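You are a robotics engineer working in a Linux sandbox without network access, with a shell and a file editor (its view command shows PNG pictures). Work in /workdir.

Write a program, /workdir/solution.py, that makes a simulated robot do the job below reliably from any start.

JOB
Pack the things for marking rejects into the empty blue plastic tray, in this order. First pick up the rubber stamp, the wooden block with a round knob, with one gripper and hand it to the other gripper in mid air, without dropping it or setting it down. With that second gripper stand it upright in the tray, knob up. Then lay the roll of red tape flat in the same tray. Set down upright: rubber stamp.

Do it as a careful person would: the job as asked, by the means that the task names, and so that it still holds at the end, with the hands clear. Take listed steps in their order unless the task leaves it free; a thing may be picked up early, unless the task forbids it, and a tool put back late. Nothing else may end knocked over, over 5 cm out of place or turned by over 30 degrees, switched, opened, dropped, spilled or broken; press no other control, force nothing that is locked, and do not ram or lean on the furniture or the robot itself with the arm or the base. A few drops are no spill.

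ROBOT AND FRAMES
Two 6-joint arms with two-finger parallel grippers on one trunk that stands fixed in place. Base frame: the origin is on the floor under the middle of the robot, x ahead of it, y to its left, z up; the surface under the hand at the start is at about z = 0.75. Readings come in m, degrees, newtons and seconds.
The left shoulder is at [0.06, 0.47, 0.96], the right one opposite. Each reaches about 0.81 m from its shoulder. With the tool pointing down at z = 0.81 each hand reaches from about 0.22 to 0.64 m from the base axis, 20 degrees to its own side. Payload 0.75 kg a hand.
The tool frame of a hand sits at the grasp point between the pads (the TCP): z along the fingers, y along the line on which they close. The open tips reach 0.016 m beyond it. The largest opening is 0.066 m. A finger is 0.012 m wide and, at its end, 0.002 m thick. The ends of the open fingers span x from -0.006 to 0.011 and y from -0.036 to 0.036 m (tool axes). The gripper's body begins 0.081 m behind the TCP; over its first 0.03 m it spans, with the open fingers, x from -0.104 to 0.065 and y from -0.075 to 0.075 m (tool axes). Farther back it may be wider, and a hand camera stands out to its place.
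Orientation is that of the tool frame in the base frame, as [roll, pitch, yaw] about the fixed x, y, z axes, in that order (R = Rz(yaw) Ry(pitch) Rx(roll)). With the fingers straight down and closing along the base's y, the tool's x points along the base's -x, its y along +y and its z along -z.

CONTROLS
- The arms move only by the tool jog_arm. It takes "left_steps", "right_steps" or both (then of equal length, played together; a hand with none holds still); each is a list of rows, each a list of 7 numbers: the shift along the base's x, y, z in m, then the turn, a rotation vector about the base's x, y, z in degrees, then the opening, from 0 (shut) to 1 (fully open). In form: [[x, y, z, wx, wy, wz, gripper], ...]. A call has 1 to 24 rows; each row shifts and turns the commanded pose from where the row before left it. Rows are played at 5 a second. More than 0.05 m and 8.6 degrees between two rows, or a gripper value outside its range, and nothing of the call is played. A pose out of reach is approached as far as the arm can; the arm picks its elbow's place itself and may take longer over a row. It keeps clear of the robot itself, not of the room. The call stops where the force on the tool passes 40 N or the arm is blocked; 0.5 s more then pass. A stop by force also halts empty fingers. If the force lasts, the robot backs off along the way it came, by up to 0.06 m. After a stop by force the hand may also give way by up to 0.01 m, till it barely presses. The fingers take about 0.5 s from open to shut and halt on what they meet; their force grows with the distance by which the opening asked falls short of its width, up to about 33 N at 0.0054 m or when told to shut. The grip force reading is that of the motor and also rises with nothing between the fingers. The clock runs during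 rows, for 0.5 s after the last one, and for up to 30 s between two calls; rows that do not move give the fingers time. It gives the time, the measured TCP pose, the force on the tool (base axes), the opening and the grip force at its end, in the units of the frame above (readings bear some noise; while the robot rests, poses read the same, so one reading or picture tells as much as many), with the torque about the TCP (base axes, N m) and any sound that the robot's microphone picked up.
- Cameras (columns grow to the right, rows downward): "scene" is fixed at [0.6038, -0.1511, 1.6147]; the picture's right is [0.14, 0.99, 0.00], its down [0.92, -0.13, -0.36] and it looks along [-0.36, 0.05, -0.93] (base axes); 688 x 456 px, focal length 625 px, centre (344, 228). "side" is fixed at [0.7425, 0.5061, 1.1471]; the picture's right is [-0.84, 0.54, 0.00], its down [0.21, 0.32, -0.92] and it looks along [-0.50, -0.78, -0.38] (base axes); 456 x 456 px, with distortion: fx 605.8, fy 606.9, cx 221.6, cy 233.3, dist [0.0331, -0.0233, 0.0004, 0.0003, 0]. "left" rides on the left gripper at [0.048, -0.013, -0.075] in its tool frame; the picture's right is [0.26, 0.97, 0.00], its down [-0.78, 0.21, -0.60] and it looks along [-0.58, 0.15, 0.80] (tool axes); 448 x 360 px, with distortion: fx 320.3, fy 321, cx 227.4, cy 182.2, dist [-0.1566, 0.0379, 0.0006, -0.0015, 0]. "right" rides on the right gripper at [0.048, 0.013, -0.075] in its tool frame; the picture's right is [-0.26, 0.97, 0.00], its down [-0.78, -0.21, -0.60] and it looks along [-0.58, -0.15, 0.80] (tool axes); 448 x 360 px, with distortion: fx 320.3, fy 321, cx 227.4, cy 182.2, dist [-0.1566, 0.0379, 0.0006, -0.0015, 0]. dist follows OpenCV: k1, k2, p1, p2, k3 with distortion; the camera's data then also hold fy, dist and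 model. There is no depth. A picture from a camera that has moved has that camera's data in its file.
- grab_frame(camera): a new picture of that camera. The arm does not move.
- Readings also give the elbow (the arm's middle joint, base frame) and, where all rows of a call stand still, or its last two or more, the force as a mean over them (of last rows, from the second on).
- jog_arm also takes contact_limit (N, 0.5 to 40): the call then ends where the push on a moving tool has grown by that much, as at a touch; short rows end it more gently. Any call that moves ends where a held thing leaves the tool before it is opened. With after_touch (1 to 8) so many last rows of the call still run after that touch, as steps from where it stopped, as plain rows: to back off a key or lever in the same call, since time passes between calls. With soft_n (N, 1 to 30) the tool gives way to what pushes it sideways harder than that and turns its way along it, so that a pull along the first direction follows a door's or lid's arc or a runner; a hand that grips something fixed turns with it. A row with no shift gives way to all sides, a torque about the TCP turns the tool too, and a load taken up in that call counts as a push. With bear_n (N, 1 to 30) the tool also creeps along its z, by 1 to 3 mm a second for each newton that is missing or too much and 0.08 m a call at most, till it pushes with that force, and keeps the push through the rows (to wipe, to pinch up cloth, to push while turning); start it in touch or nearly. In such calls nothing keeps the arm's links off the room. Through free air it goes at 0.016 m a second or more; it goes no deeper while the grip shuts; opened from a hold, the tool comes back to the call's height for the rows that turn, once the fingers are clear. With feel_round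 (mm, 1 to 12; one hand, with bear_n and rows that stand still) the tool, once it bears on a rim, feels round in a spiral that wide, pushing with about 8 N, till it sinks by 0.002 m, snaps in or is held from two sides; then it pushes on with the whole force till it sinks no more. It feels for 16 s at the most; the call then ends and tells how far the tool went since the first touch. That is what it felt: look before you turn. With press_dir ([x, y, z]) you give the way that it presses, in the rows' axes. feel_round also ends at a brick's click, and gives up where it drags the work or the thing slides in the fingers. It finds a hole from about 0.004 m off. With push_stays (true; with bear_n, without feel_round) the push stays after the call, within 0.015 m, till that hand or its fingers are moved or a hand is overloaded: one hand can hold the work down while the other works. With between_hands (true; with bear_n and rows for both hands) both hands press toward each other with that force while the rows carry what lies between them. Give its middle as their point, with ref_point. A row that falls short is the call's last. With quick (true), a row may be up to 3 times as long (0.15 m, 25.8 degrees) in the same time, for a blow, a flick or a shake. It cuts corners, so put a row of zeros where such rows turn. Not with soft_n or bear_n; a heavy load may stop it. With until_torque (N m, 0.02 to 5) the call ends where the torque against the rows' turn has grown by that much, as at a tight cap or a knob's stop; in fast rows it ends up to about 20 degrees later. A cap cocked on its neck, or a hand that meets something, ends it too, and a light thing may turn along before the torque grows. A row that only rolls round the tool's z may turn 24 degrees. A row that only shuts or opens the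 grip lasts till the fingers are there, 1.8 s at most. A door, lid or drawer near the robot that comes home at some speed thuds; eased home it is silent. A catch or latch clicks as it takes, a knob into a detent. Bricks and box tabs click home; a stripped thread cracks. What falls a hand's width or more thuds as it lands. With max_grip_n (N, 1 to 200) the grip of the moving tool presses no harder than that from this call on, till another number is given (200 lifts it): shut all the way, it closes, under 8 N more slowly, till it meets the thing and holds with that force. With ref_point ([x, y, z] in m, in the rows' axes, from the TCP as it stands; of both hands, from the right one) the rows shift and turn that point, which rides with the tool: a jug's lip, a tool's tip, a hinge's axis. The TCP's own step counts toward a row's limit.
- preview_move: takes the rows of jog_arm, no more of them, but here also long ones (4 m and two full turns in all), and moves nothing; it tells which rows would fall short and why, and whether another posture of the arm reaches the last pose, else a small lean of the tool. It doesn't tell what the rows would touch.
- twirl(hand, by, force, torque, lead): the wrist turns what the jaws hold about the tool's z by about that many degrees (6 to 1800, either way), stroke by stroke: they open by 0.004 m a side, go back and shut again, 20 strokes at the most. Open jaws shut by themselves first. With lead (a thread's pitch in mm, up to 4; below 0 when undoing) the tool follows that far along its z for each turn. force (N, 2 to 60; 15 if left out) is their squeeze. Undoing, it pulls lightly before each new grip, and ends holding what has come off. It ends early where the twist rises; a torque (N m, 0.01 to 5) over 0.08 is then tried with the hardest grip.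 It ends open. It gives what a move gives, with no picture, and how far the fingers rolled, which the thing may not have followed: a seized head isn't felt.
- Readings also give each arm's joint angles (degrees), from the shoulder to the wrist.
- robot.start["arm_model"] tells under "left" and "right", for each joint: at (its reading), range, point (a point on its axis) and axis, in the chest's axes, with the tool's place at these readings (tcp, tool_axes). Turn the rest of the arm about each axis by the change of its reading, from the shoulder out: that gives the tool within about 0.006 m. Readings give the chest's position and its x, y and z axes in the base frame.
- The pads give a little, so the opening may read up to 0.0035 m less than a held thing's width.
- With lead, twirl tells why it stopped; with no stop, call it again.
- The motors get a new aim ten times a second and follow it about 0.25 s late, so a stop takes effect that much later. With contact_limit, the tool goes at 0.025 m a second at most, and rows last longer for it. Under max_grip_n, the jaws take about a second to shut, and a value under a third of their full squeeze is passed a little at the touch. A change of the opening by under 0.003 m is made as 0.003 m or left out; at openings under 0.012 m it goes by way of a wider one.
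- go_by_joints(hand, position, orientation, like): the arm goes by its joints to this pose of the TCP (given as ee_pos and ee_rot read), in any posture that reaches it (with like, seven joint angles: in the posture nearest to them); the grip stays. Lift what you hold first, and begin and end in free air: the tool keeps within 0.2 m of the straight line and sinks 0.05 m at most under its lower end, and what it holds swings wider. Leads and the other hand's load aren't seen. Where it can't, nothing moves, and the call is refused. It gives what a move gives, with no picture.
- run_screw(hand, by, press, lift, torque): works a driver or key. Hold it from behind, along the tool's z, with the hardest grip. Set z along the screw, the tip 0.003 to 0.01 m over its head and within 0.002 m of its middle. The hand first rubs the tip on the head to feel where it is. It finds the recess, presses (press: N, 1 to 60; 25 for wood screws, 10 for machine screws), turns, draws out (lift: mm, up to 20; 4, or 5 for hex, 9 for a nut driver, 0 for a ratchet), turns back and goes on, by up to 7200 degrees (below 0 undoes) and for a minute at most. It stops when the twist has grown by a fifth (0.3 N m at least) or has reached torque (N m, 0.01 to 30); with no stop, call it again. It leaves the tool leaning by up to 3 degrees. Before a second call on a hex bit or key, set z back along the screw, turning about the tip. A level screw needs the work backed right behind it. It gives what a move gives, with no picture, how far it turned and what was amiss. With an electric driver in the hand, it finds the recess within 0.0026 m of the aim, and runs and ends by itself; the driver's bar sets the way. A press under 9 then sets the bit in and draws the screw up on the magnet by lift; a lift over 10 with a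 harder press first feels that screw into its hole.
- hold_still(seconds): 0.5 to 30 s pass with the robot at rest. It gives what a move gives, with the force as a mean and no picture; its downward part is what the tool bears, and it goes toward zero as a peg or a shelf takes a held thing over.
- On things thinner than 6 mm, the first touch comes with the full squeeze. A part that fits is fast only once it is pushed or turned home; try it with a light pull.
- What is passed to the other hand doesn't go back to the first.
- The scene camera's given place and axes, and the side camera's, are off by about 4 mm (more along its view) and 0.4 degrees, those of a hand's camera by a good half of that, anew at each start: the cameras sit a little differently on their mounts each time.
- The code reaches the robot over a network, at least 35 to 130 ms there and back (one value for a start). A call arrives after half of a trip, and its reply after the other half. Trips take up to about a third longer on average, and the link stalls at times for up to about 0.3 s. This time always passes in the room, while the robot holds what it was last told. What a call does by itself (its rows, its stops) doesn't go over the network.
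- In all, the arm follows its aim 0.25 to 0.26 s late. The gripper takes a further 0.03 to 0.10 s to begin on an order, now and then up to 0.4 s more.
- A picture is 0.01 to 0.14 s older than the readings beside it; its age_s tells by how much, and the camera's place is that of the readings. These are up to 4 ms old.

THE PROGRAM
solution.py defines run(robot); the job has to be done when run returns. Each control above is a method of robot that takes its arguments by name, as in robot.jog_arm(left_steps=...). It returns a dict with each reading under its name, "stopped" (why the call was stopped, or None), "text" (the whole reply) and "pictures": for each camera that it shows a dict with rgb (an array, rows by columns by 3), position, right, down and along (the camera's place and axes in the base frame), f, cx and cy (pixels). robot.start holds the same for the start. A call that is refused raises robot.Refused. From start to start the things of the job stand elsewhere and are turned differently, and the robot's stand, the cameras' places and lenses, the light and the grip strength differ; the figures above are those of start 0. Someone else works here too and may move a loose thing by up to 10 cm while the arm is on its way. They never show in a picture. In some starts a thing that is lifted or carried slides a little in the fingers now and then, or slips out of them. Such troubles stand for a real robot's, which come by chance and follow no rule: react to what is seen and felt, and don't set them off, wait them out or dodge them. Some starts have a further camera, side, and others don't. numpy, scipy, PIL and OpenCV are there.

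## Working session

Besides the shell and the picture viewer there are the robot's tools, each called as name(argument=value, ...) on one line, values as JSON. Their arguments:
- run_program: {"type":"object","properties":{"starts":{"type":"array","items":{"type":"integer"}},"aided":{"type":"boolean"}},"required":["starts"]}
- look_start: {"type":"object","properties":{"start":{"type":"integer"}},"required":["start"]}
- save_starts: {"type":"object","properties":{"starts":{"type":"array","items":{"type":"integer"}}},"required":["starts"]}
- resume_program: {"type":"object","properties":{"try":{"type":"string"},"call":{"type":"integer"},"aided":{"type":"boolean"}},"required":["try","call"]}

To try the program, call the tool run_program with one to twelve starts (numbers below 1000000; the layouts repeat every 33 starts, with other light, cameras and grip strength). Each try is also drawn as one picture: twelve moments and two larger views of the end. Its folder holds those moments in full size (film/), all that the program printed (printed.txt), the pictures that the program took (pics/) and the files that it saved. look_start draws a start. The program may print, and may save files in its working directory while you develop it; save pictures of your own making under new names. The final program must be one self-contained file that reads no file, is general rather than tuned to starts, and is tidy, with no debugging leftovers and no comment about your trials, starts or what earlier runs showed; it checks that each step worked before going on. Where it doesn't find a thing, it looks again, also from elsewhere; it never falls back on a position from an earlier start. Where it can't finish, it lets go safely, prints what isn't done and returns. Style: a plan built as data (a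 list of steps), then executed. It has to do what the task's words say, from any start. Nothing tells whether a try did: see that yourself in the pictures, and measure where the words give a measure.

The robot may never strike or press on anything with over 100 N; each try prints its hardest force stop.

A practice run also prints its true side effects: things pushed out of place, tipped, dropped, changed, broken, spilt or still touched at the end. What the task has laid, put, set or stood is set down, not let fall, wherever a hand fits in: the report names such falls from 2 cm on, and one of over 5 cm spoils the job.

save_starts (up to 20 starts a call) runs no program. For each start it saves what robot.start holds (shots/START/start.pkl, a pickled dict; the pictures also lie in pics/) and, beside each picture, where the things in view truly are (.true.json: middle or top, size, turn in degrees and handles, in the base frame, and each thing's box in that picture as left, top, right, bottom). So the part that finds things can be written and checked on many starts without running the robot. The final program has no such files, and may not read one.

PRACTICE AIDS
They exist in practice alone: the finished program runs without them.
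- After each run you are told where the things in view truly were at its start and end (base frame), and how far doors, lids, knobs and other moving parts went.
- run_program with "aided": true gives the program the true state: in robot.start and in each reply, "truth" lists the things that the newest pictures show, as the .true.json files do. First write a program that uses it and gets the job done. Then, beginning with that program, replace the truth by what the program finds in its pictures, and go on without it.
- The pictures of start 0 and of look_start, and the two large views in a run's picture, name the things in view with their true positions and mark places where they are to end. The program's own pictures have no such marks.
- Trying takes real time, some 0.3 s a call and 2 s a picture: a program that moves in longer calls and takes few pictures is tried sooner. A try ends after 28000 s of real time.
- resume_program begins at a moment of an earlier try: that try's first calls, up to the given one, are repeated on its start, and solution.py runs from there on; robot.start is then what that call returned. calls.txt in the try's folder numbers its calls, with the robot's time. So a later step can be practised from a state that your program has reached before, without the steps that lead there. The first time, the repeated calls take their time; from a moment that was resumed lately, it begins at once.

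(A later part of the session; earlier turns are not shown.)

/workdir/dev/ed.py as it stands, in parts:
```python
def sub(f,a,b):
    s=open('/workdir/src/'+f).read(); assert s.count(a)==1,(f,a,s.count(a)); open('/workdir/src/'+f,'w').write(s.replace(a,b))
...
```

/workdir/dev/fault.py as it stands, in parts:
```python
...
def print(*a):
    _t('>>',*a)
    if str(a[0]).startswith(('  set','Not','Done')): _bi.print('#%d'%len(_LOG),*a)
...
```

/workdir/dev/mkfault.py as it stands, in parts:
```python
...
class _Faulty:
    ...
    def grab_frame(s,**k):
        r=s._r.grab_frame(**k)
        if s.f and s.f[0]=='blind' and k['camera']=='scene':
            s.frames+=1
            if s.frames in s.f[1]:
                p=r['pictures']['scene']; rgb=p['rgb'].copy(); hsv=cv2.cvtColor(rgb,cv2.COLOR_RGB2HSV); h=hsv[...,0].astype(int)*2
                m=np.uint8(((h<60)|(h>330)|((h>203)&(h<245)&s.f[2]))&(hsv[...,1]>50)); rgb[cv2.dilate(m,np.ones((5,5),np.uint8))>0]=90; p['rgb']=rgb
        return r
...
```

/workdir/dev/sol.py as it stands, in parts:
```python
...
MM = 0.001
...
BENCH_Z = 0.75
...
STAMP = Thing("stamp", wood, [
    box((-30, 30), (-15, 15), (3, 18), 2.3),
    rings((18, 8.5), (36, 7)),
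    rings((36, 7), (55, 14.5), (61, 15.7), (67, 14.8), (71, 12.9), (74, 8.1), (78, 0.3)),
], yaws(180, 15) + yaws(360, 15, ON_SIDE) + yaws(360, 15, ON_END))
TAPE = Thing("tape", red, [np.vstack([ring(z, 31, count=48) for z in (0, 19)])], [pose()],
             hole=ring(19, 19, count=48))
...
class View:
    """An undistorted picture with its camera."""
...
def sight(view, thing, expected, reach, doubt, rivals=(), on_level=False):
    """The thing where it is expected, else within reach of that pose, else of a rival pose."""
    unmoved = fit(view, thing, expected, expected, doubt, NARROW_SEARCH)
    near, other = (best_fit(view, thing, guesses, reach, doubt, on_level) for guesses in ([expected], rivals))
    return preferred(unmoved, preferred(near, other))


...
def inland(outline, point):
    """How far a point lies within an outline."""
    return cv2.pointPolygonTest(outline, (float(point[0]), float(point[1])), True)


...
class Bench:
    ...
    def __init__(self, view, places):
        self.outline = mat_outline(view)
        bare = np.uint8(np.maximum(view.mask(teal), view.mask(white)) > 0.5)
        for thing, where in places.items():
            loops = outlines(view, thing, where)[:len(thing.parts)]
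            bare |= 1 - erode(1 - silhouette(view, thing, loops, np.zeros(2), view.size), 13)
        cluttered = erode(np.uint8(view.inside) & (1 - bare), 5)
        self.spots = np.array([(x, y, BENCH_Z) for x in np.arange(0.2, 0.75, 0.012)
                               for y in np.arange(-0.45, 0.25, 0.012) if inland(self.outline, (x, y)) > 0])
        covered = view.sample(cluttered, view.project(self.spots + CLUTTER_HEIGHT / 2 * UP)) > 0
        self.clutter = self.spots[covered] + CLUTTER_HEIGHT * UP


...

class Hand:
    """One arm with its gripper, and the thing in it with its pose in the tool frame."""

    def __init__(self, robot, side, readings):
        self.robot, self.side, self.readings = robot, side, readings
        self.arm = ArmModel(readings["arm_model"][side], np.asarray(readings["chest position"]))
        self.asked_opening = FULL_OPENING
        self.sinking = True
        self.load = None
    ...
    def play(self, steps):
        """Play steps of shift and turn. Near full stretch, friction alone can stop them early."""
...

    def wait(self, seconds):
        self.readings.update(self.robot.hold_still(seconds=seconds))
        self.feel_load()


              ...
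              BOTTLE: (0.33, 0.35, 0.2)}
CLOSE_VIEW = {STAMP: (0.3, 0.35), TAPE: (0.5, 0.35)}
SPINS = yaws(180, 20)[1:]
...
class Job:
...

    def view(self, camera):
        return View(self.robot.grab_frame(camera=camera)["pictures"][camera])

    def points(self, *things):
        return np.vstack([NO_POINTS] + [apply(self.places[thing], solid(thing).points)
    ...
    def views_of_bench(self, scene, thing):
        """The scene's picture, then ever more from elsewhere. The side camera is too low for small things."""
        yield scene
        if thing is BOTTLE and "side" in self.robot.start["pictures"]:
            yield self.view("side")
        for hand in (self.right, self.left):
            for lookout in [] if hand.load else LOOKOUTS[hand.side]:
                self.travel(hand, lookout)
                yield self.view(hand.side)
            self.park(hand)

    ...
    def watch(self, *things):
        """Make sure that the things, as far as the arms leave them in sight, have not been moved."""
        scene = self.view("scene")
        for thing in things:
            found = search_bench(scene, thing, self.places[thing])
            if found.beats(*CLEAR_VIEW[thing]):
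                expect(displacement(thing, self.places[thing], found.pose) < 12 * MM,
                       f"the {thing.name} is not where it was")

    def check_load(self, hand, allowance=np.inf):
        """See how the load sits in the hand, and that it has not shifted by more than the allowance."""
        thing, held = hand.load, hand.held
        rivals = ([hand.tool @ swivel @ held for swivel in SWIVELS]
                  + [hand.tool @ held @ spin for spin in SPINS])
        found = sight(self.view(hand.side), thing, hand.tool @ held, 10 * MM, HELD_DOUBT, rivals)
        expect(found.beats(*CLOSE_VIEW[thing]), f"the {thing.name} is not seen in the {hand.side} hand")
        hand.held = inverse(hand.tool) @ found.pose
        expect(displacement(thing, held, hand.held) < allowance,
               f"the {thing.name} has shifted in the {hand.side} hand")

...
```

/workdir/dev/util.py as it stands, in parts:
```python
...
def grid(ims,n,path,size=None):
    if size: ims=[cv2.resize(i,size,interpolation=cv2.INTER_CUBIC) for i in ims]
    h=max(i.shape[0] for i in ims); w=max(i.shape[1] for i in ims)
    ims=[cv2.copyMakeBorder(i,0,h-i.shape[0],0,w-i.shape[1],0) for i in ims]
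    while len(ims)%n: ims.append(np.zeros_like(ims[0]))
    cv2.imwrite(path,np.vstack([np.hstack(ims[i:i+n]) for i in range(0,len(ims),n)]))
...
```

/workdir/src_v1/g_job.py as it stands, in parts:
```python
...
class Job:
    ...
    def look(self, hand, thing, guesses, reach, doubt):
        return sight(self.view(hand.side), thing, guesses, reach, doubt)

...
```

```bash
cd /workdir/dev; python3 - <<'E'
from ed import *
sub('f_hand.py','''    def wait(self, seconds):''','''    def look(self):
        """The hand camera's view. The arm creeps on after a move, so its pose is read anew first."""
        self.play(np.zeros((1, 6)))
        return grab(self.robot, self.side)

    def wait(self, seconds):''')
sub('f_hand.py','''class Hand:''','''def grab(robot, camera):
    return View(robot.grab_frame(camera=camera)["pictures"][camera])


class Hand:''')
s=open('../src/g_job.py').read()
s=s.replace('''    def view(self, camera):
        return View(self.robot.grab_frame(camera=camera)["pictures"][camera])

''','')
s=s.replace('''        thing, held = hand.load, hand.held
''','''        thing, held, view = hand.load, hand.held, hand.look()
''').replace("found = sight(self.view(hand.side), thing, hand.tool @ held","found = sight(view, thing, hand.tool @ held")
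s=s.replace('self.view(hand.side)','hand.look()').replace('self.view(','grab(self.robot, ')
s=s.replace("CLOSE_VIEW = {STAMP: (0.3, 0.35), TAPE: (0.5, 0.35)}","CLOSE_VIEW = {STAMP: (0.3, 0.3), TAPE: (0.4, 0.33)}")
s=s.replace("found.pose) < 12 * MM,","found.pose) < 18 * MM,")
open('../src/g_job.py','w').write(s)
sub('c_vision.py','''        self.spots = np.array([(x, y, BENCH_Z) for x in np.arange(0.2, 0.75, 0.012)
                               for y in np.arange(-0.45, 0.25, 0.012) if inland(self.outline, (x, y)) > 0])
''','''        grid = np.array(list(product(np.arange(0.2, 0.75, 0.012), np.arange(-0.45, 0.25, 0.012), [BENCH_Z])))
        self.spots = grid[[inland(self.outline, spot) > 0 for spot in grid]]
''')
E
./build.sh lib; python3 -m pyflakes sol.py 2>&1 | head; awk '{ if (length($0)>104) print FILENAME": "FNR": "length($0) }' ../src/*.py | wc -l;  awk '{ if (length($0)>100) c++ } END {print c}' sol.py; python3 - <<'E'
import ast,re,collections
s=open('sol.py').read(); t=ast.parse(s); names=set()
for n in ast.walk(t):
    if isinstance(n,(ast.FunctionDef,ast.ClassDef)): names.add(n.name)
    if isinstance(n,ast.Name) and isinstance(n.ctx,ast.Store): names.add(n.id)
    if isinstance(n,ast.Attribute) and isinstance(n.ctx,ast.Store): names.add(n.attr)
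    if isinstance(n,ast.arg): names.add(n.arg)
c=collections.Counter(re.findall(r'\w+',s)); print([n for n in names if c[n]<2])
E
awk '{ if (length($0)>100) print FILENAME":"FNR": "$0 }' ../src/*.py | grep -v "# DEV" | sed 's/..\/src\///'
```

```text
python3.13: No module named pyflakes
26
54
['run']
b_things.py:31:     return (within(hue, 21, 48 + 14 * glare(val), 6) * within(sat, 0.24 - 0.08 * glare(val), 0.72, 0.08)
b_things.py:53:     return np.maximum(within(sat, -1, 0.2, 0.08) * within(val, -1, 0.62, 0.1), within(val, -1, 0.11, 0.04))
c_vision.py:33:         maps = cv2.initUndistortRectifyMap(lens, np.asarray(picture.get("dist", np.zeros(5)), float),
c_vision.py:127:     around = cv2.dilate(body, cv2.getStructuringElement(cv2.MORPH_ELLIPSE, (2 * band + 1,) * 2)) - body
c_vision.py:158:         points.append(loop[side] + sides[side] * (1 - (ends[side] - along) / lengths[side])[:, None])
c_vision.py:184:     weight = np.clip(merit[rows, best] / 0.08, 0, 1) * (0.4 + 0.6 * mean(known, (3, 4, 5))[rows, best])
c_vision.py:213:         edges = np.sum((np.abs(misfit) < 1 + scale / 2) & (weight > 0.2) & shows) / (shows.sum() + 10)
c_vision.py:219:     """The best fit near the guesses, on the mat if one is given. Each place and tilt gets a few tries."""
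c_vision.py:224:         if found.colour < 0.2 or (mat is not None and inland(mat, apply(where, thing.middle)) < -15 * MM):
c_vision.py:226:         alike = [other for other in tried if gap(other, where) < 80 * MM and abs(other - where)[2, 2] < 0.2]
c_vision.py:227:         if len(alike) < 8 and all(gap(other, where) > 20 * MM or twist(other, where) > 1 for other in alike):
c_vision.py:241:     near, other = (best_fit(view, thing, guesses, reach, doubt, on_level) for guesses in ([expected], rivals))
c_vision.py:252:     return cv2.convexHull(np.float32(points[:, :2])) if len(points) else np.zeros((3, 1, 2), np.float32)
c_vision.py:278:     """The bench's top as a picture shows it: its outline, places on it and the clutter among them."""
c_vision.py:287:         grid = np.array(list(product(np.arange(0.2, 0.75, 0.012), np.arange(-0.45, 0.25, 0.012), [BENCH_Z])))
c_vision.py:296:     inside, _, sat, val = (view.sample(image, view.project(points)) for image in (view.inside, *view.hsv))
d_body.py:43:     return np.array([(x * MM, side * (y * MM + opening / 2), z * MM) for z, x0, x1, y0, y1 in sections
d_body.py:66:         return Solid(walls + [box((x - 1.5, x + 1.5), (-70, 70), (0, 30)) for x in (-98.5, 98.5)], 7 * MM)
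d_body.py:86:         self.most_pitch = angle_between(elbow - self.shoulder, UP) + model["range"][1][1] - model["at"][1]
d_body.py:101:         return np.degrees(np.arctan2(np.cross(hinge, UP) @ (elbow - self.shoulder), elbow[2] - self.shoulder[2]))
d_body.py:104:         return self.upper + self.fore - np.linalg.norm(backed(tool, self.hand)[:3, 3] - self.shoulder)
d_body.py:123:         forearm = np.linalg.norm(points - elbow - np.outer(share, wrist - elbow), axis=1).min() - 40 * MM
e_grasps.py:78:             yield (handover_cost(off_length, lean) + 0.3 * (off_length / 90) ** 2 + 0.006 * abs(lean - 55),
e_grasps.py:93:                 + 0.5 * hand_cost(arm, backed(stamp @ grasp, 70 * MM), FULL_OPENING, tall, low), grasp)
e_grasps.py:113:                    + sum(shortfall(arm.clearance(backed(tool, back), BLOCK_OPENING, tall), 30 * MM, 70 * MM)
e_grasps.py:119:                   for x, y, axes in product(np.arange(0.36, 0.5, 0.04), np.arange(-0.16, 0, 0.04), turns)]
e_grasps.py:121:                         for cost, stamp in best_few(((strain(stamp), stamp) for stamp in stamps), 150))
e_grasps.py:127:     return cheapest([(cost, stamp), best_of(120 * MM, [turn(UP * yaw) @ turn((roll, 0, 0)) for yaw, roll in
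e_grasps.py:128:                                                       product(range(40, 141, 20), range(-120, 121, 20))])])
e_grasps.py:193:         gaps = level_distances(np.array([tape[:3, 3] for _, tape, _ in layings]), points) - TAPE_RADIUS
e_grasps.py:202:     """The most upright grasp on the roll that suits the pick and, by the onward cost, what follows it."""
e_grasps.py:223:                     for _, where in best_few(((arm.strain(where @ grasp), where) for where in ways), 60))
f_hand.py:52:             self.readings.update(self.robot.jog_arm(**{self.side + "_steps": rows[first:first + 24]}))
f_hand.py:56:                 expect(self.arm.spare_reach(self.tool) < 50 * MM, f"the {self.side} arm was {reason}")
f_hand.py:65:         shares = np.array([0.35, 0.7] + [1] * (count - 2) + [0.7, 0.35] if count > 2 else [1] * count)
f_hand.py:79:         """Go to the goal, and make up for the soft joints till the readings are within tolerance."""
f_hand.py:114:         """The hand camera's view. The arm creeps on after a move, so its pose is read anew first."""
g_job.py:3: PARKED = {"left": pointing((0.30, 0.27, 1.05), -40, 15), "right": pointing((0.28, -0.33, 1.07), 30, 10)}
g_job.py:27:         self.hands = self.left, self.right = [Hand(robot, side, readings) for side in ("left", "right")]
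g_job.py:42:         """The scene's picture, then ever more from elsewhere. The side camera is too low for small things."""
g_job.py:63:         """Make sure that the things, as far as the arms leave them in sight, have not been moved."""
g_job.py:72:         """See how the load sits in the hand, and that it has not shifted by more than the allowance."""
g_job.py:77:         expect(found.beats(*CLOSE_VIEW[thing]), f"the {thing.name} is not seen in the {hand.side} hand")
g_job.py:88:                 expect(hand.arm.clearance(shown, RELEASE[thing], self.points(BOTTLE, STAMP)) > 15 * MM,
g_job.py:92:             found = sight(grab(self.robot, "scene"), thing, read, 40 * MM, DRIFT_DOUBT, on_level=True)
g_job.py:100:         return upright(where) and wall_margins(self.places[TRAY], footprint(thing, where)).min() > -4 * MM
g_job.py:129:             routes += [cheapest((cost + leg(route[-1], via) + 0.005, route + [via]) for cost, route in routes)
g_job.py:140:         """Step toward a grasp on a thing, sighting it anew before each stage, and shut the fingers on it."""
g_job.py:168:         """Open the fingers just clear of the load, draw the hand away in this direction and park it."""
g_job.py:200:             return choose_meeting(hand.arm, self.left.arm, choose_block_end(grasp)[1], self.bench, tall)[0]
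g_job.py:314:         Step("hand the stamp to the left hand", job.hand_over, (right, left), lambda: job.handed_over),
g_job.py:318:         Step("pick up the tape", job.pick, (right, TAPE), lambda: right.load is TAPE or TAPE in job.packed),
g_job.py:334:     """Always do the first step of the plan that does not hold yet, so that lost work is done again."""
```

```bash
cd /workdir; ls; cat dev/build.sh; wc -l src/*.py; cat src/a_geometry.py src/b_things.py
```

```text
dev
pics
runs
shots
solution.py
src
src_v1
src_v2
src_v3
src_v4
start0
#!/bin/bash
# build.sh [tail]  -> dev/sol.py (library) and solution.py (with optional dev tail)
cd /workdir; cat src/[a-z]_*.py > dev/sol.py
if [ "$1" = lib ]; then exit; fi
if [ -n "$1" ]; then cp dev/sol.py solution.py; else grep -v "# DEV$" dev/sol.py > solution.py; fi
if [ -n "$1" ]; then cat dev/$1 >> solution.py; fi
   92 src/a_geometry.py
  108 src/b_things.py
  300 src/c_vision.py
  126 src/d_body.py
  225 src/e_grasps.py
  122 src/f_hand.py
  347 src/g_job.py
 1320 total
"""Hand a rubber stamp from the right gripper to the left, stand it in the blue tray, add the tape.

Things are found by fitting their shapes to the pictures. The fixed cameras give rough places;
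every grasp is then steered by the camera of the hand that makes it, which sees the thing and
the fingers alike and so does not depend on the arm's imprecise pose readings.
"""
from dataclasses import dataclass
from functools import lru_cache
from itertools import product

import cv2
import numpy as np
from scipy.spatial import ConvexHull
from scipy.spatial.transform import Rotation

MM = 0.001
UP = np.array([0.0, 0.0, 1.0])
BENCH_Z = 0.75
CLUTTER_HEIGHT = 33 * MM


# ---------------------------------------------------------------- poses (4 x 4 matrices)

def pose(position=(0, 0, 0), axes=None):
    result = np.eye(4)
    result[:3, 3] = position
    if axes is not None:
        result[:3, :3] = axes
    return result


def turn(vector):
    """Rotation matrix of a rotation vector in degrees."""
    return Rotation.from_rotvec(np.asarray(vector, float), degrees=True).as_matrix()


def turn_between(start, end):
    """Rotation vector in degrees, in base axes, that leads from one pose to another."""
    return Rotation.from_matrix(end[:3, :3] @ start[:3, :3].T).as_rotvec(degrees=True)


def apply(frame, points):
    return np.asarray(points) @ frame[:3, :3].T + frame[:3, 3]


def inverse(frame):
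    return np.linalg.inv(frame)


def shifted(frame, offset):
    return pose(frame[:3, 3] + offset, frame[:3, :3])


def backed(tool, distance):
    """The tool pose drawn back along its fingers."""
    return shifted(tool, -distance * tool[:3, 2])


def between(start, end, share):
    position = start[:3, 3] + share * (end[:3, 3] - start[:3, 3])
    return pose(position, turn(share * turn_between(start, end)) @ start[:3, :3])


def flat(x, y, yaw=0.0, z=BENCH_Z):
    return pose((x, y, z), turn(UP * yaw))


def pointing(position, heading, lean):
    """Tool pose that points toward a heading, leaning out of the vertical, with level pads."""
    return pose(position, turn(UP * heading) @ turn((0, 180 - lean, 0)))


def heading_of(vector):
    return np.degrees(np.arctan2(vector[1], vector[0]))


def angle_between(a, b):
    return np.degrees(np.arctan2(np.linalg.norm(np.cross(a, b)), np.dot(a, b)))


def gap(a, b):
    return np.linalg.norm(a[:3, 3] - b[:3, 3])


def upright(where):
    return where[2, 2] > 0.9


def twist(a, b):
    return np.linalg.norm(turn_between(a, b))


# ---------------------------------------------------------------- shapes and colours

def ring(z, radius, across=None, count=24):
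    """Points of a level circle or ellipse, given in mm."""
    angle = np.linspace(0, 2 * np.pi, count, endpoint=False)
    return MM * np.column_stack([radius * np.cos(angle), (across or radius) * np.sin(angle),
                                 np.full(count, z)])


def rings(*profile):
    return np.vstack([ring(*entry) for entry in profile])


def box(xs, ys, zs, bevel=0.0):
    """Corner points of a box, given in mm."""
    corners = np.array(list(product(xs, ys, zs)), float)
    inward = np.sign(corners.mean(0) - corners) * bevel
    return MM * np.vstack([corners + inward * (1 - keep) for keep in np.eye(3)])


def within(values, low, high, soft):
    return np.clip(np.minimum(values - low, high - values) / soft + 0.5, 0, 1)


def glare(val):
    """Where the picture is overexposed, which makes warm colours paler and more yellow."""
    return within(val, 0.94, 2, 0.06)


def wood(hue, sat, val):
    return (within(hue, 21, 48 + 14 * glare(val), 6) * within(sat, 0.24 - 0.08 * glare(val), 0.72, 0.08)
            * within(val, 0.12, 2, 0.06))


def red(hue, sat, val):
    return within(hue, -20, 15, 8) * within(sat, 0.3, 2, 0.1) * within(val, 0.12, 2, 0.06)


def blue(hue, sat, val):
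    vivid = np.maximum(within(sat * val, 0.21, 2, 0.08), within(sat, 0.5, 2, 0.1))
    return within(hue, 203, 240, 8) * vivid * within(val, 0.12, 2, 0.06)


def teal(hue, sat, _):
    return within(hue, 160, 197, 1) * within(sat, 0.35, 2, 0.01)


def white(_, sat, val):
    return within(sat, -1, 0.2, 0.1) * within(val, 0.75, 2, 0.1)


def robot_grey(_, sat, val):
    return np.maximum(within(sat, -1, 0.2, 0.08) * within(val, -1, 0.62, 0.1), within(val, -1, 0.11, 0.04))


def orange_or_white(hue, sat, val):
    orange = within(hue, 12, 45 + 8 * glare(val), 6) * within(sat, 0.56 - 0.1 * glare(val), 2, 0.12)
    return np.maximum(orange * within(val, 0.15, 2, 0.06), 0.45 * white(hue, sat, val))


@dataclass(eq=False)
class Thing:
    """Convex parts of one colour, with the origin under their middle, and how they can rest."""
    name: str
    colour: object
    parts: list
    rests: list
    hole: object = None

    @property
    def points(self):
        return np.vstack(self.parts)

    @property
    def middle(self):
        return (self.points.min(0) + self.points.max(0)) / 2


def displacement(thing, a, b):
    """How far the thing's outline differs between two poses."""
    before, after = apply(a, thing.points), apply(b, thing.points)
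    return np.linalg.norm(before[:, None] - after, axis=2).min(1).max()


def yaws(span, step, rest=None):
    rest = pose() if rest is None else rest
    return [flat(0, 0, yaw, 0) @ rest for yaw in range(0, span, step)]


KNOB = MM * np.array([0, 0, 61.0])
ON_SIDE = pose(MM * np.array([0, 39, 15.3]), turn((90, 0, 0)))
ON_END = pose(MM * np.array([-37, 0, 34]), turn((0, 108, 0)))
STAMP = Thing("stamp", wood, [
    box((-30, 30), (-15, 15), (3, 18), 2.3),
    rings((18, 8.5), (36, 7)),
    rings((36, 7), (55, 14.5), (61, 15.7), (67, 14.8), (71, 12.9), (74, 8.1), (78, 0.3)),
], yaws(180, 15) + yaws(360, 15, ON_SIDE) + yaws(360, 15, ON_END))
TAPE = Thing("tape", red, [np.vstack([ring(z, 31, count=48) for z in (0, 19)])], [pose()],
             hole=ring(19, 19, count=48))
TRAY = Thing("tray", blue, [box((-100, 100), (-70, 70), (0, 30))], yaws(180, 6))
BOTTLE = Thing("spray bottle", orange_or_white, [
    rings((0, 40, 26), (85, 40, 26), (145, 14, 14)),
    rings((145, 14), (192, 14)),
    box((-38, 58), (-12, 12), (192, 225), 4),
    box((36, 46), (-7, 7), (148, 192)),
], yaws(360, 20))
```

```bash
cd /workdir; cat src/c_vision.py
```

```text
# ---------------------------------------------------------------- vision

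WIDE_SEARCH, NARROW_SEARCH = (7, 7, 5, 5, 4, 3, 2, 2), (3, 2, 2, 2)


def balanced(rgb):
    """The picture without its colour cast, which its nearly grey parts tell."""
    pixels, gain = rgb[::4, ::4].reshape(-1, 3), np.ones(3, np.float32)
    for tint in (0.3, 0.15, 0.1):
        top = (pixels * gain).max(1)
        greys = pixels[(np.ptp(pixels * gain, axis=1) < tint * top) & (top > 0.12) & (top < 0.85)]
        if len(greys) > 100:
            gain = np.clip(1 / np.median(greys / greys.mean(1, keepdims=True), axis=0), 0.86, 1.17)
    return np.minimum(rgb * gain, 1)


class View:
    """An undistorted picture with its camera."""

    BORDER = 32

    def __init__(self, picture):
        rgb = balanced(np.asarray(picture["rgb"], np.float32) / 255)
        self.position = np.asarray(picture["position"], float)
        self.axes = np.array([picture["right"], picture["down"], picture["along"]], float)
        self.focal = picture["f"]
        self.centre = np.array([picture["cx"], picture["cy"]]) + self.BORDER
        self.size = np.array(rgb.shape[1::-1]) + 2 * self.BORDER
        lens = np.array([[self.focal, 0, picture["cx"]],
                         [0, picture.get("fy", self.focal), picture["cy"]], [0, 0, 1]])
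        pinhole = np.array([[self.focal, 0, self.centre[0]],
                            [0, self.focal, self.centre[1]], [0, 0, 1]])
        maps = cv2.initUndistortRectifyMap(lens, np.asarray(picture.get("dist", np.zeros(5)), float),
                                           None, pinhole, tuple(map(int, self.size)), cv2.CV_32FC1)
        inside = cv2.remap(np.ones(rgb.shape[:2], np.float32), *maps, cv2.INTER_LINEAR) > 0.99
        self.rgb = cv2.GaussianBlur(
            cv2.remap(rgb, *maps, cv2.INTER_LINEAR, borderMode=cv2.BORDER_REPLICATE), (0, 0), 0.8)
        hue, sat, val = cv2.split(cv2.cvtColor(self.rgb, cv2.COLOR_RGB2HSV))
        self.hsv = ((hue + 60) % 360 - 60, sat, val)
        self.inside = inside.astype(np.float32)
        self.known = np.float32(self.inside * (1 - robot_grey(*self.hsv)))
        self.contrast = self.rgb @ np.float32([[1, 0.5, 0.12], [-1, 0.5, 0.12], [0, -1, 0.12]])
        self.masks = {}

    def mask(self, colour):
        if colour not in self.masks:
            self.masks[colour] = np.float32(colour(*self.hsv) * self.inside)
        return self.masks[colour]

    def depth(self, points):
        return (points - self.position) @ self.axes[2]

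    def project(self, points):
        local = (points - self.position) @ self.axes.T
        return self.focal * local[..., :2] / np.maximum(local[..., 2:], 0.01) + self.centre

    def ray(self, pixel):
        return np.append((pixel - self.centre) / self.focal, 1) @ self.axes

    def sample(self, image, pixels):
        columns, rows = np.clip(np.round(pixels).astype(int), 0, self.size - 1).T
        return image[rows, columns]

    def on_level(self, image, z):
        """Where the rays through the image's set pixels meet this height."""
        rows, columns = np.nonzero(image)
        slopes = (np.column_stack([columns, rows]) - self.centre) / self.focal
        rays = slopes @ self.axes[:2] + self.axes[2]
        return self.position + rays * ((z - self.position[2]) / np.minimum(rays[:, 2:], -0.05))

    def outline(self, points):
        """Those corners of a convex part that make up its outline in the picture."""
        return points[cv2.convexHull(np.float32(self.project(points)), returnPoints=False)[:, 0]]


@dataclass
class Sighting:
    """A thing's pose, how well colours and edges bear it out, and the share of it in sight."""
    pose: np.ndarray
    colour: float = 0.0
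    edges: float = 0.0
    shown: float = 0.0

    @property
    def merit(self):
        return self.colour + 2 * self.edges

    def beats(self, colour, edges, shown=0.0):
        return self.colour > colour and self.edges > edges and self.shown > shown


def outlines(view, thing, where):
    """The corner points in space of each part's outline and of the hole, with the thing inside."""
    loops = [view.outline(apply(where, part)) for part in thing.parts]
    return loops if thing.hole is None else loops + [view.outline(apply(where, thing.hole))[::-1]]


def silhouette(view, thing, loops, corner, size, cell=1):
    image = np.zeros(size[::-1], np.uint8)
    for index, loop in enumerate(loops):
        polygon = np.round((view.project(loop) / cell - corner) * 16).astype(np.int32)
        cv2.fillConvexPoly(image, polygon, int(index < len(thing.parts)), shift=4)
    return image


def window(image, corner, size, cell):
    """A cut-out of the image, counted in cells of so many pixels."""
    return cv2.warpAffine(image, np.float32([[1 / cell, 0, -corner[0]], [0, 1 / cell, -corner[1]]]),
                          tuple(map(int, size)), flags=cv2.INTER_NEAREST)


def match(view, thing, where, reach, on_level=False):
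    """Slide the thing's silhouette over the picture by up to reach and score its colours."""
    middle = apply(where, thing.middle)
    depth = view.depth(middle)
    if depth < 0.04:
        return Sighting(where)
    loops = outlines(view, thing, where)
    pixels = np.clip(view.project(np.vstack(loops)), -view.size / 2, 1.5 * view.size)
    cell = max(1, int(np.ptp(pixels, axis=0).max() / 45))
    band = int(np.clip(7 * MM * view.focal / depth / cell, 3, 6))
    slide = int(reach * view.focal / depth / cell)
    corner = np.floor(pixels.min(0) / cell).astype(int) - band
    size = np.ceil(pixels.max(0) / cell).astype(int) + band - corner
    colour = window(view.mask(thing.colour), corner - slide, size + 2 * slide, cell)
    body = silhouette(view, thing, loops, corner, size, cell)
    around = cv2.dilate(body, cv2.getStructuringElement(cv2.MORPH_ELLIPSE, (2 * band + 1,) * 2)) - body
    if colour.sum() <= 0.1 * body.sum() or not around.any():
        return Sighting(where)
    known = np.maximum(window(view.known, corner - slide, size + 2 * slide, cell), colour)

    def share(image, region):
        return cv2.matchTemplate(image, np.float32(region / region.sum()), cv2.TM_CCORR)

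    shown = share(known, body)
    score = (1.1 * share(colour, body) / (shown + 0.1)
             - 0.8 * share(colour, around) / (share(known, around) + 0.1))
    row, column = np.unravel_index(np.argmax(score), score.shape)
    ray = view.ray(view.project(middle) + cell * np.array([column - slide, row - slide]))
    if on_level:
        depth = (middle[2] - view.position[2]) / min(ray[2], -0.05)
    return Sighting(shifted(where, view.position + depth * ray - middle),
                    colour=float(score[row, column]), shown=float(shown[row, column]))


def contour(view, thing, where):
    """Points in space along the silhouette's border, and their outward normals in the picture."""
    loops = outlines(view, thing, where)
    spacing = np.clip(view.focal * 1.2 * MM / view.depth(apply(where, thing.middle)), 1.5, 4)
    points, normals = [], []
    for loop in loops:
        sides = np.roll(loop, -1, 0) - loop
        steps = view.project(loop + sides) - view.project(loop)
        lengths = np.linalg.norm(steps, axis=1) + 1e-9
        ends = np.cumsum(lengths)
        along = np.arange(spacing / 2, ends[-1], max(spacing, ends[-1] / 600))
        side = np.searchsorted(ends, along)
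        points.append(loop[side] + sides[side] * (1 - (ends[side] - along) / lengths[side])[:, None])
        normals.append(steps[side, ::-1] * (1, -1) / lengths[side, None])
    points, normals = np.vstack(points), np.vstack(normals)
    body = silhouette(view, thing, loops, np.zeros(2), view.size)
    free = view.sample(body, view.project(points) + 2 * normals) == 0
    return points[free], normals[free]


def edge_offsets(view, thing, pixels, normals, reach):
    """How far along each normal the thing's colour ends, how clearly, and whether that shows."""
    steps = np.arange(-reach - 5, reach + 6)
    grid = np.float32(pixels[:, None] + steps[None, :, None] * normals[:, None])
    contrast, colour, known, inside = (
        cv2.remap(image, grid[..., 0], grid[..., 1], cv2.INTER_LINEAR)
        for image in (view.contrast, view.mask(thing.colour), view.known, view.inside))

    def mean(profile, offsets):
        return np.mean([profile[:, 5 + k:len(steps) - 5 + k] for k in offsets], axis=0)

    jump = np.linalg.norm(mean(contrast, (1, 2)) - mean(contrast, (-1, -2)), axis=2)
    merit = (jump * mean(colour, (-2, -3, -4)) * (1 - 0.75 * mean(colour, (3, 4, 5)))
             * (mean(inside, (-5, 5)) > 0.99) * np.exp(-0.5 * (steps[5:-5] / reach) ** 2))
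    rows = np.arange(len(pixels))
    best = np.clip(merit.argmax(1), 1, 2 * reach - 1)
    before, peak, after = (jump[rows, best + k] for k in (-1, 0, 1))
    fraction = np.clip((after - before) / np.maximum(4 * peak - 2 * (before + after), 1e-6), -1, 1)
    weight = np.clip(merit[rows, best] / 0.08, 0, 1) * (0.4 + 0.6 * mean(known, (3, 4, 5))[rows, best])
    shows = np.maximum(known, colour)[:, reach + 2] > 0.5
    return best - reach + fraction, weight, shows


def fit(view, thing, where, prior, doubt, reaches):
    """Fit the outline to the picture's edges; doubt is the prior's spread (3 x m, 3 x degrees)."""
    stiffness = np.diag(1 / np.asarray(doubt, float) ** 2)
    edges = 0.0
    scale = np.clip(view.focal / view.depth(apply(where, thing.middle)) * MM, 0.8, 2.5)
    for reach in reaches:
        reach = max(3, int(reach * scale))
        middle = apply(where, thing.middle)
        points, normals = contour(view, thing, where)
        if len(points) < 20:
            return Sighting(where)
        offset, weight, shows = edge_offsets(view, thing, view.project(points), normals, reach)
        local = (points - view.position) @ view.axes.T
        slope = np.column_stack([normals, -np.sum(normals * local[:, :2], 1) / local[:, 2]])
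        slope = slope * view.focal / np.maximum(local[:, 2:], 0.01) @ view.axes
        jacobian = np.hstack([slope, np.radians(np.cross(points - middle, slope))])
        pull = np.append(apply(prior, thing.middle) - middle, turn_between(where, prior))
        change = np.zeros(6)
        for _ in range(5):
            misfit = offset - jacobian @ change
            trust = 0.1 * weight / (1 + (misfit / max(1, reach / 4)) ** 2)
            change = np.linalg.solve(jacobian.T * trust @ jacobian + stiffness,
                                     jacobian.T * trust @ offset + stiffness @ pull)
        where = pose(middle + change[:3], turn(change[3:])) @ shifted(where, -middle)
        edges = np.sum((np.abs(misfit) < 1 + scale / 2) & (weight > 0.2) & shows) / (shows.sum() + 10)
    scored = match(view, thing, where, 0)
    return Sighting(where, scored.colour, float(edges), scored.shown)


def best_fit(view, thing, guesses, reach, doubt, on_level=False, mat=None):
    """The best fit near the guesses, on the mat if one is given. Each place and tilt gets a few tries."""
    matches = [(match(view, thing, guess, reach, on_level), guess) for guess in guesses]
    fits, tried = [Sighting(pose())], []
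    for found, guess in sorted(matches, key=lambda pair: -pair[0].colour):
        where = found.pose
        if found.colour < 0.2 or (mat is not None and inland(mat, apply(where, thing.middle)) < -15 * MM):
            continue
        alike = [other for other in tried if gap(other, where) < 80 * MM and abs(other - where)[2, 2] < 0.2]
        if len(alike) < 8 and all(gap(other, where) > 20 * MM or twist(other, where) > 1 for other in alike):
            tried.append(where)
            fits.append(fit(view, thing, where, guess, doubt, WIDE_SEARCH))
    return max(fits, key=lambda found: found.merit)


def preferred(sighting, rival):
    """The first sighting, unless its rival is clearly better."""
    return rival if rival.merit > sighting.merit + 0.15 else sighting


def sight(view, thing, expected, reach, doubt, rivals=(), on_level=False):
    """The thing where it is expected, else within reach of that pose, else of a rival pose."""
    unmoved = fit(view, thing, expected, expected, doubt, NARROW_SEARCH)
    near, other = (best_fit(view, thing, guesses, reach, doubt, on_level) for guesses in ([expected], rivals))
    return preferred(unmoved, preferred(near, other))


def erode(image, width):
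    return cv2.erode(image, np.ones((width, width), np.uint8))


def mat_outline(view):
    """The outline of the bench's mat, as far as this picture shows it."""
    points = view.on_level(erode(np.uint8(view.mask(teal) > 0.5), 7), BENCH_Z)
    return cv2.convexHull(np.float32(points[:, :2])) if len(points) else np.zeros((3, 1, 2), np.float32)


def inland(outline, point):
    """How far a point lies within an outline."""
    return cv2.pointPolygonTest(outline, (float(point[0]), float(point[1])), True)


def search_bench(view, thing, last=None):
    """Look for a thing at rest where it was last, and anywhere on the working part of the bench."""
    tile, doubt = 0.1, (0.1, 0.1, 0.02, 0.01, 0.01, 20)
    coloured = view.on_level(view.mask(thing.colour) > 0.5, BENCH_Z + thing.middle[2])[:, :2]
    guesses = [shifted(rest, (*centre, BENCH_Z))
               for centre in product(np.arange(0.3, 0.75, tile), np.arange(-0.4, 0.25, tile))
               if np.sum(np.abs(coloured - centre).max(1) < 0.7 * tile) > 60
               for rest in thing.rests]
    found = best_fit(view, thing, guesses, 0.7 * tile, doubt, True, mat_outline(view))
    if last is not None:
        found = preferred(fit(view, thing, last, last, doubt, NARROW_SEARCH), found)
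    rest = min(thing.rests, key=lambda rest: twist(rest, found.pose))
    ray = apply(found.pose, thing.middle) - view.position
    found.pose = shifted(found.pose, ray * (BENCH_Z + rest[2, 3] - found.pose[2, 3]) / ray[2])
    return found


class Bench:
    """The bench's top as a picture shows it: its outline, places on it and the clutter among them."""

    def __init__(self, view, places):
        self.outline = mat_outline(view)
        bare = np.uint8(np.maximum(view.mask(teal), view.mask(white)) > 0.5)
        for thing, where in places.items():
            loops = outlines(view, thing, where)[:len(thing.parts)]
            bare |= 1 - erode(1 - silhouette(view, thing, loops, np.zeros(2), view.size), 13)
        cluttered = erode(np.uint8(view.inside) & (1 - bare), 5)
        grid = np.array(list(product(np.arange(0.2, 0.75, 0.012), np.arange(-0.45, 0.25, 0.012), [BENCH_Z])))
        self.spots = grid[[inland(self.outline, spot) > 0 for spot in grid]]
        covered = view.sample(cluttered, view.project(self.spots + CLUTTER_HEIGHT / 2 * UP)) > 0
        self.clutter = self.spots[covered] + CLUTTER_HEIGHT * UP


def floor_marks(view, tray):
    """Places on the tray's floor where something dark lies, such as a cord."""
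    points = apply(tray, MM * np.array(list(product(range(-92, 93, 2), range(-62, 63, 2), [6]))))
    inside, _, sat, val = (view.sample(image, view.project(points)) for image in (view.inside, *view.hsv))
    dark = (val < 0.45 * np.median(val)) & (sat < 0.5) & (inside > 0)
    return points[dark][::max(1, dark.sum() // 60)]
```

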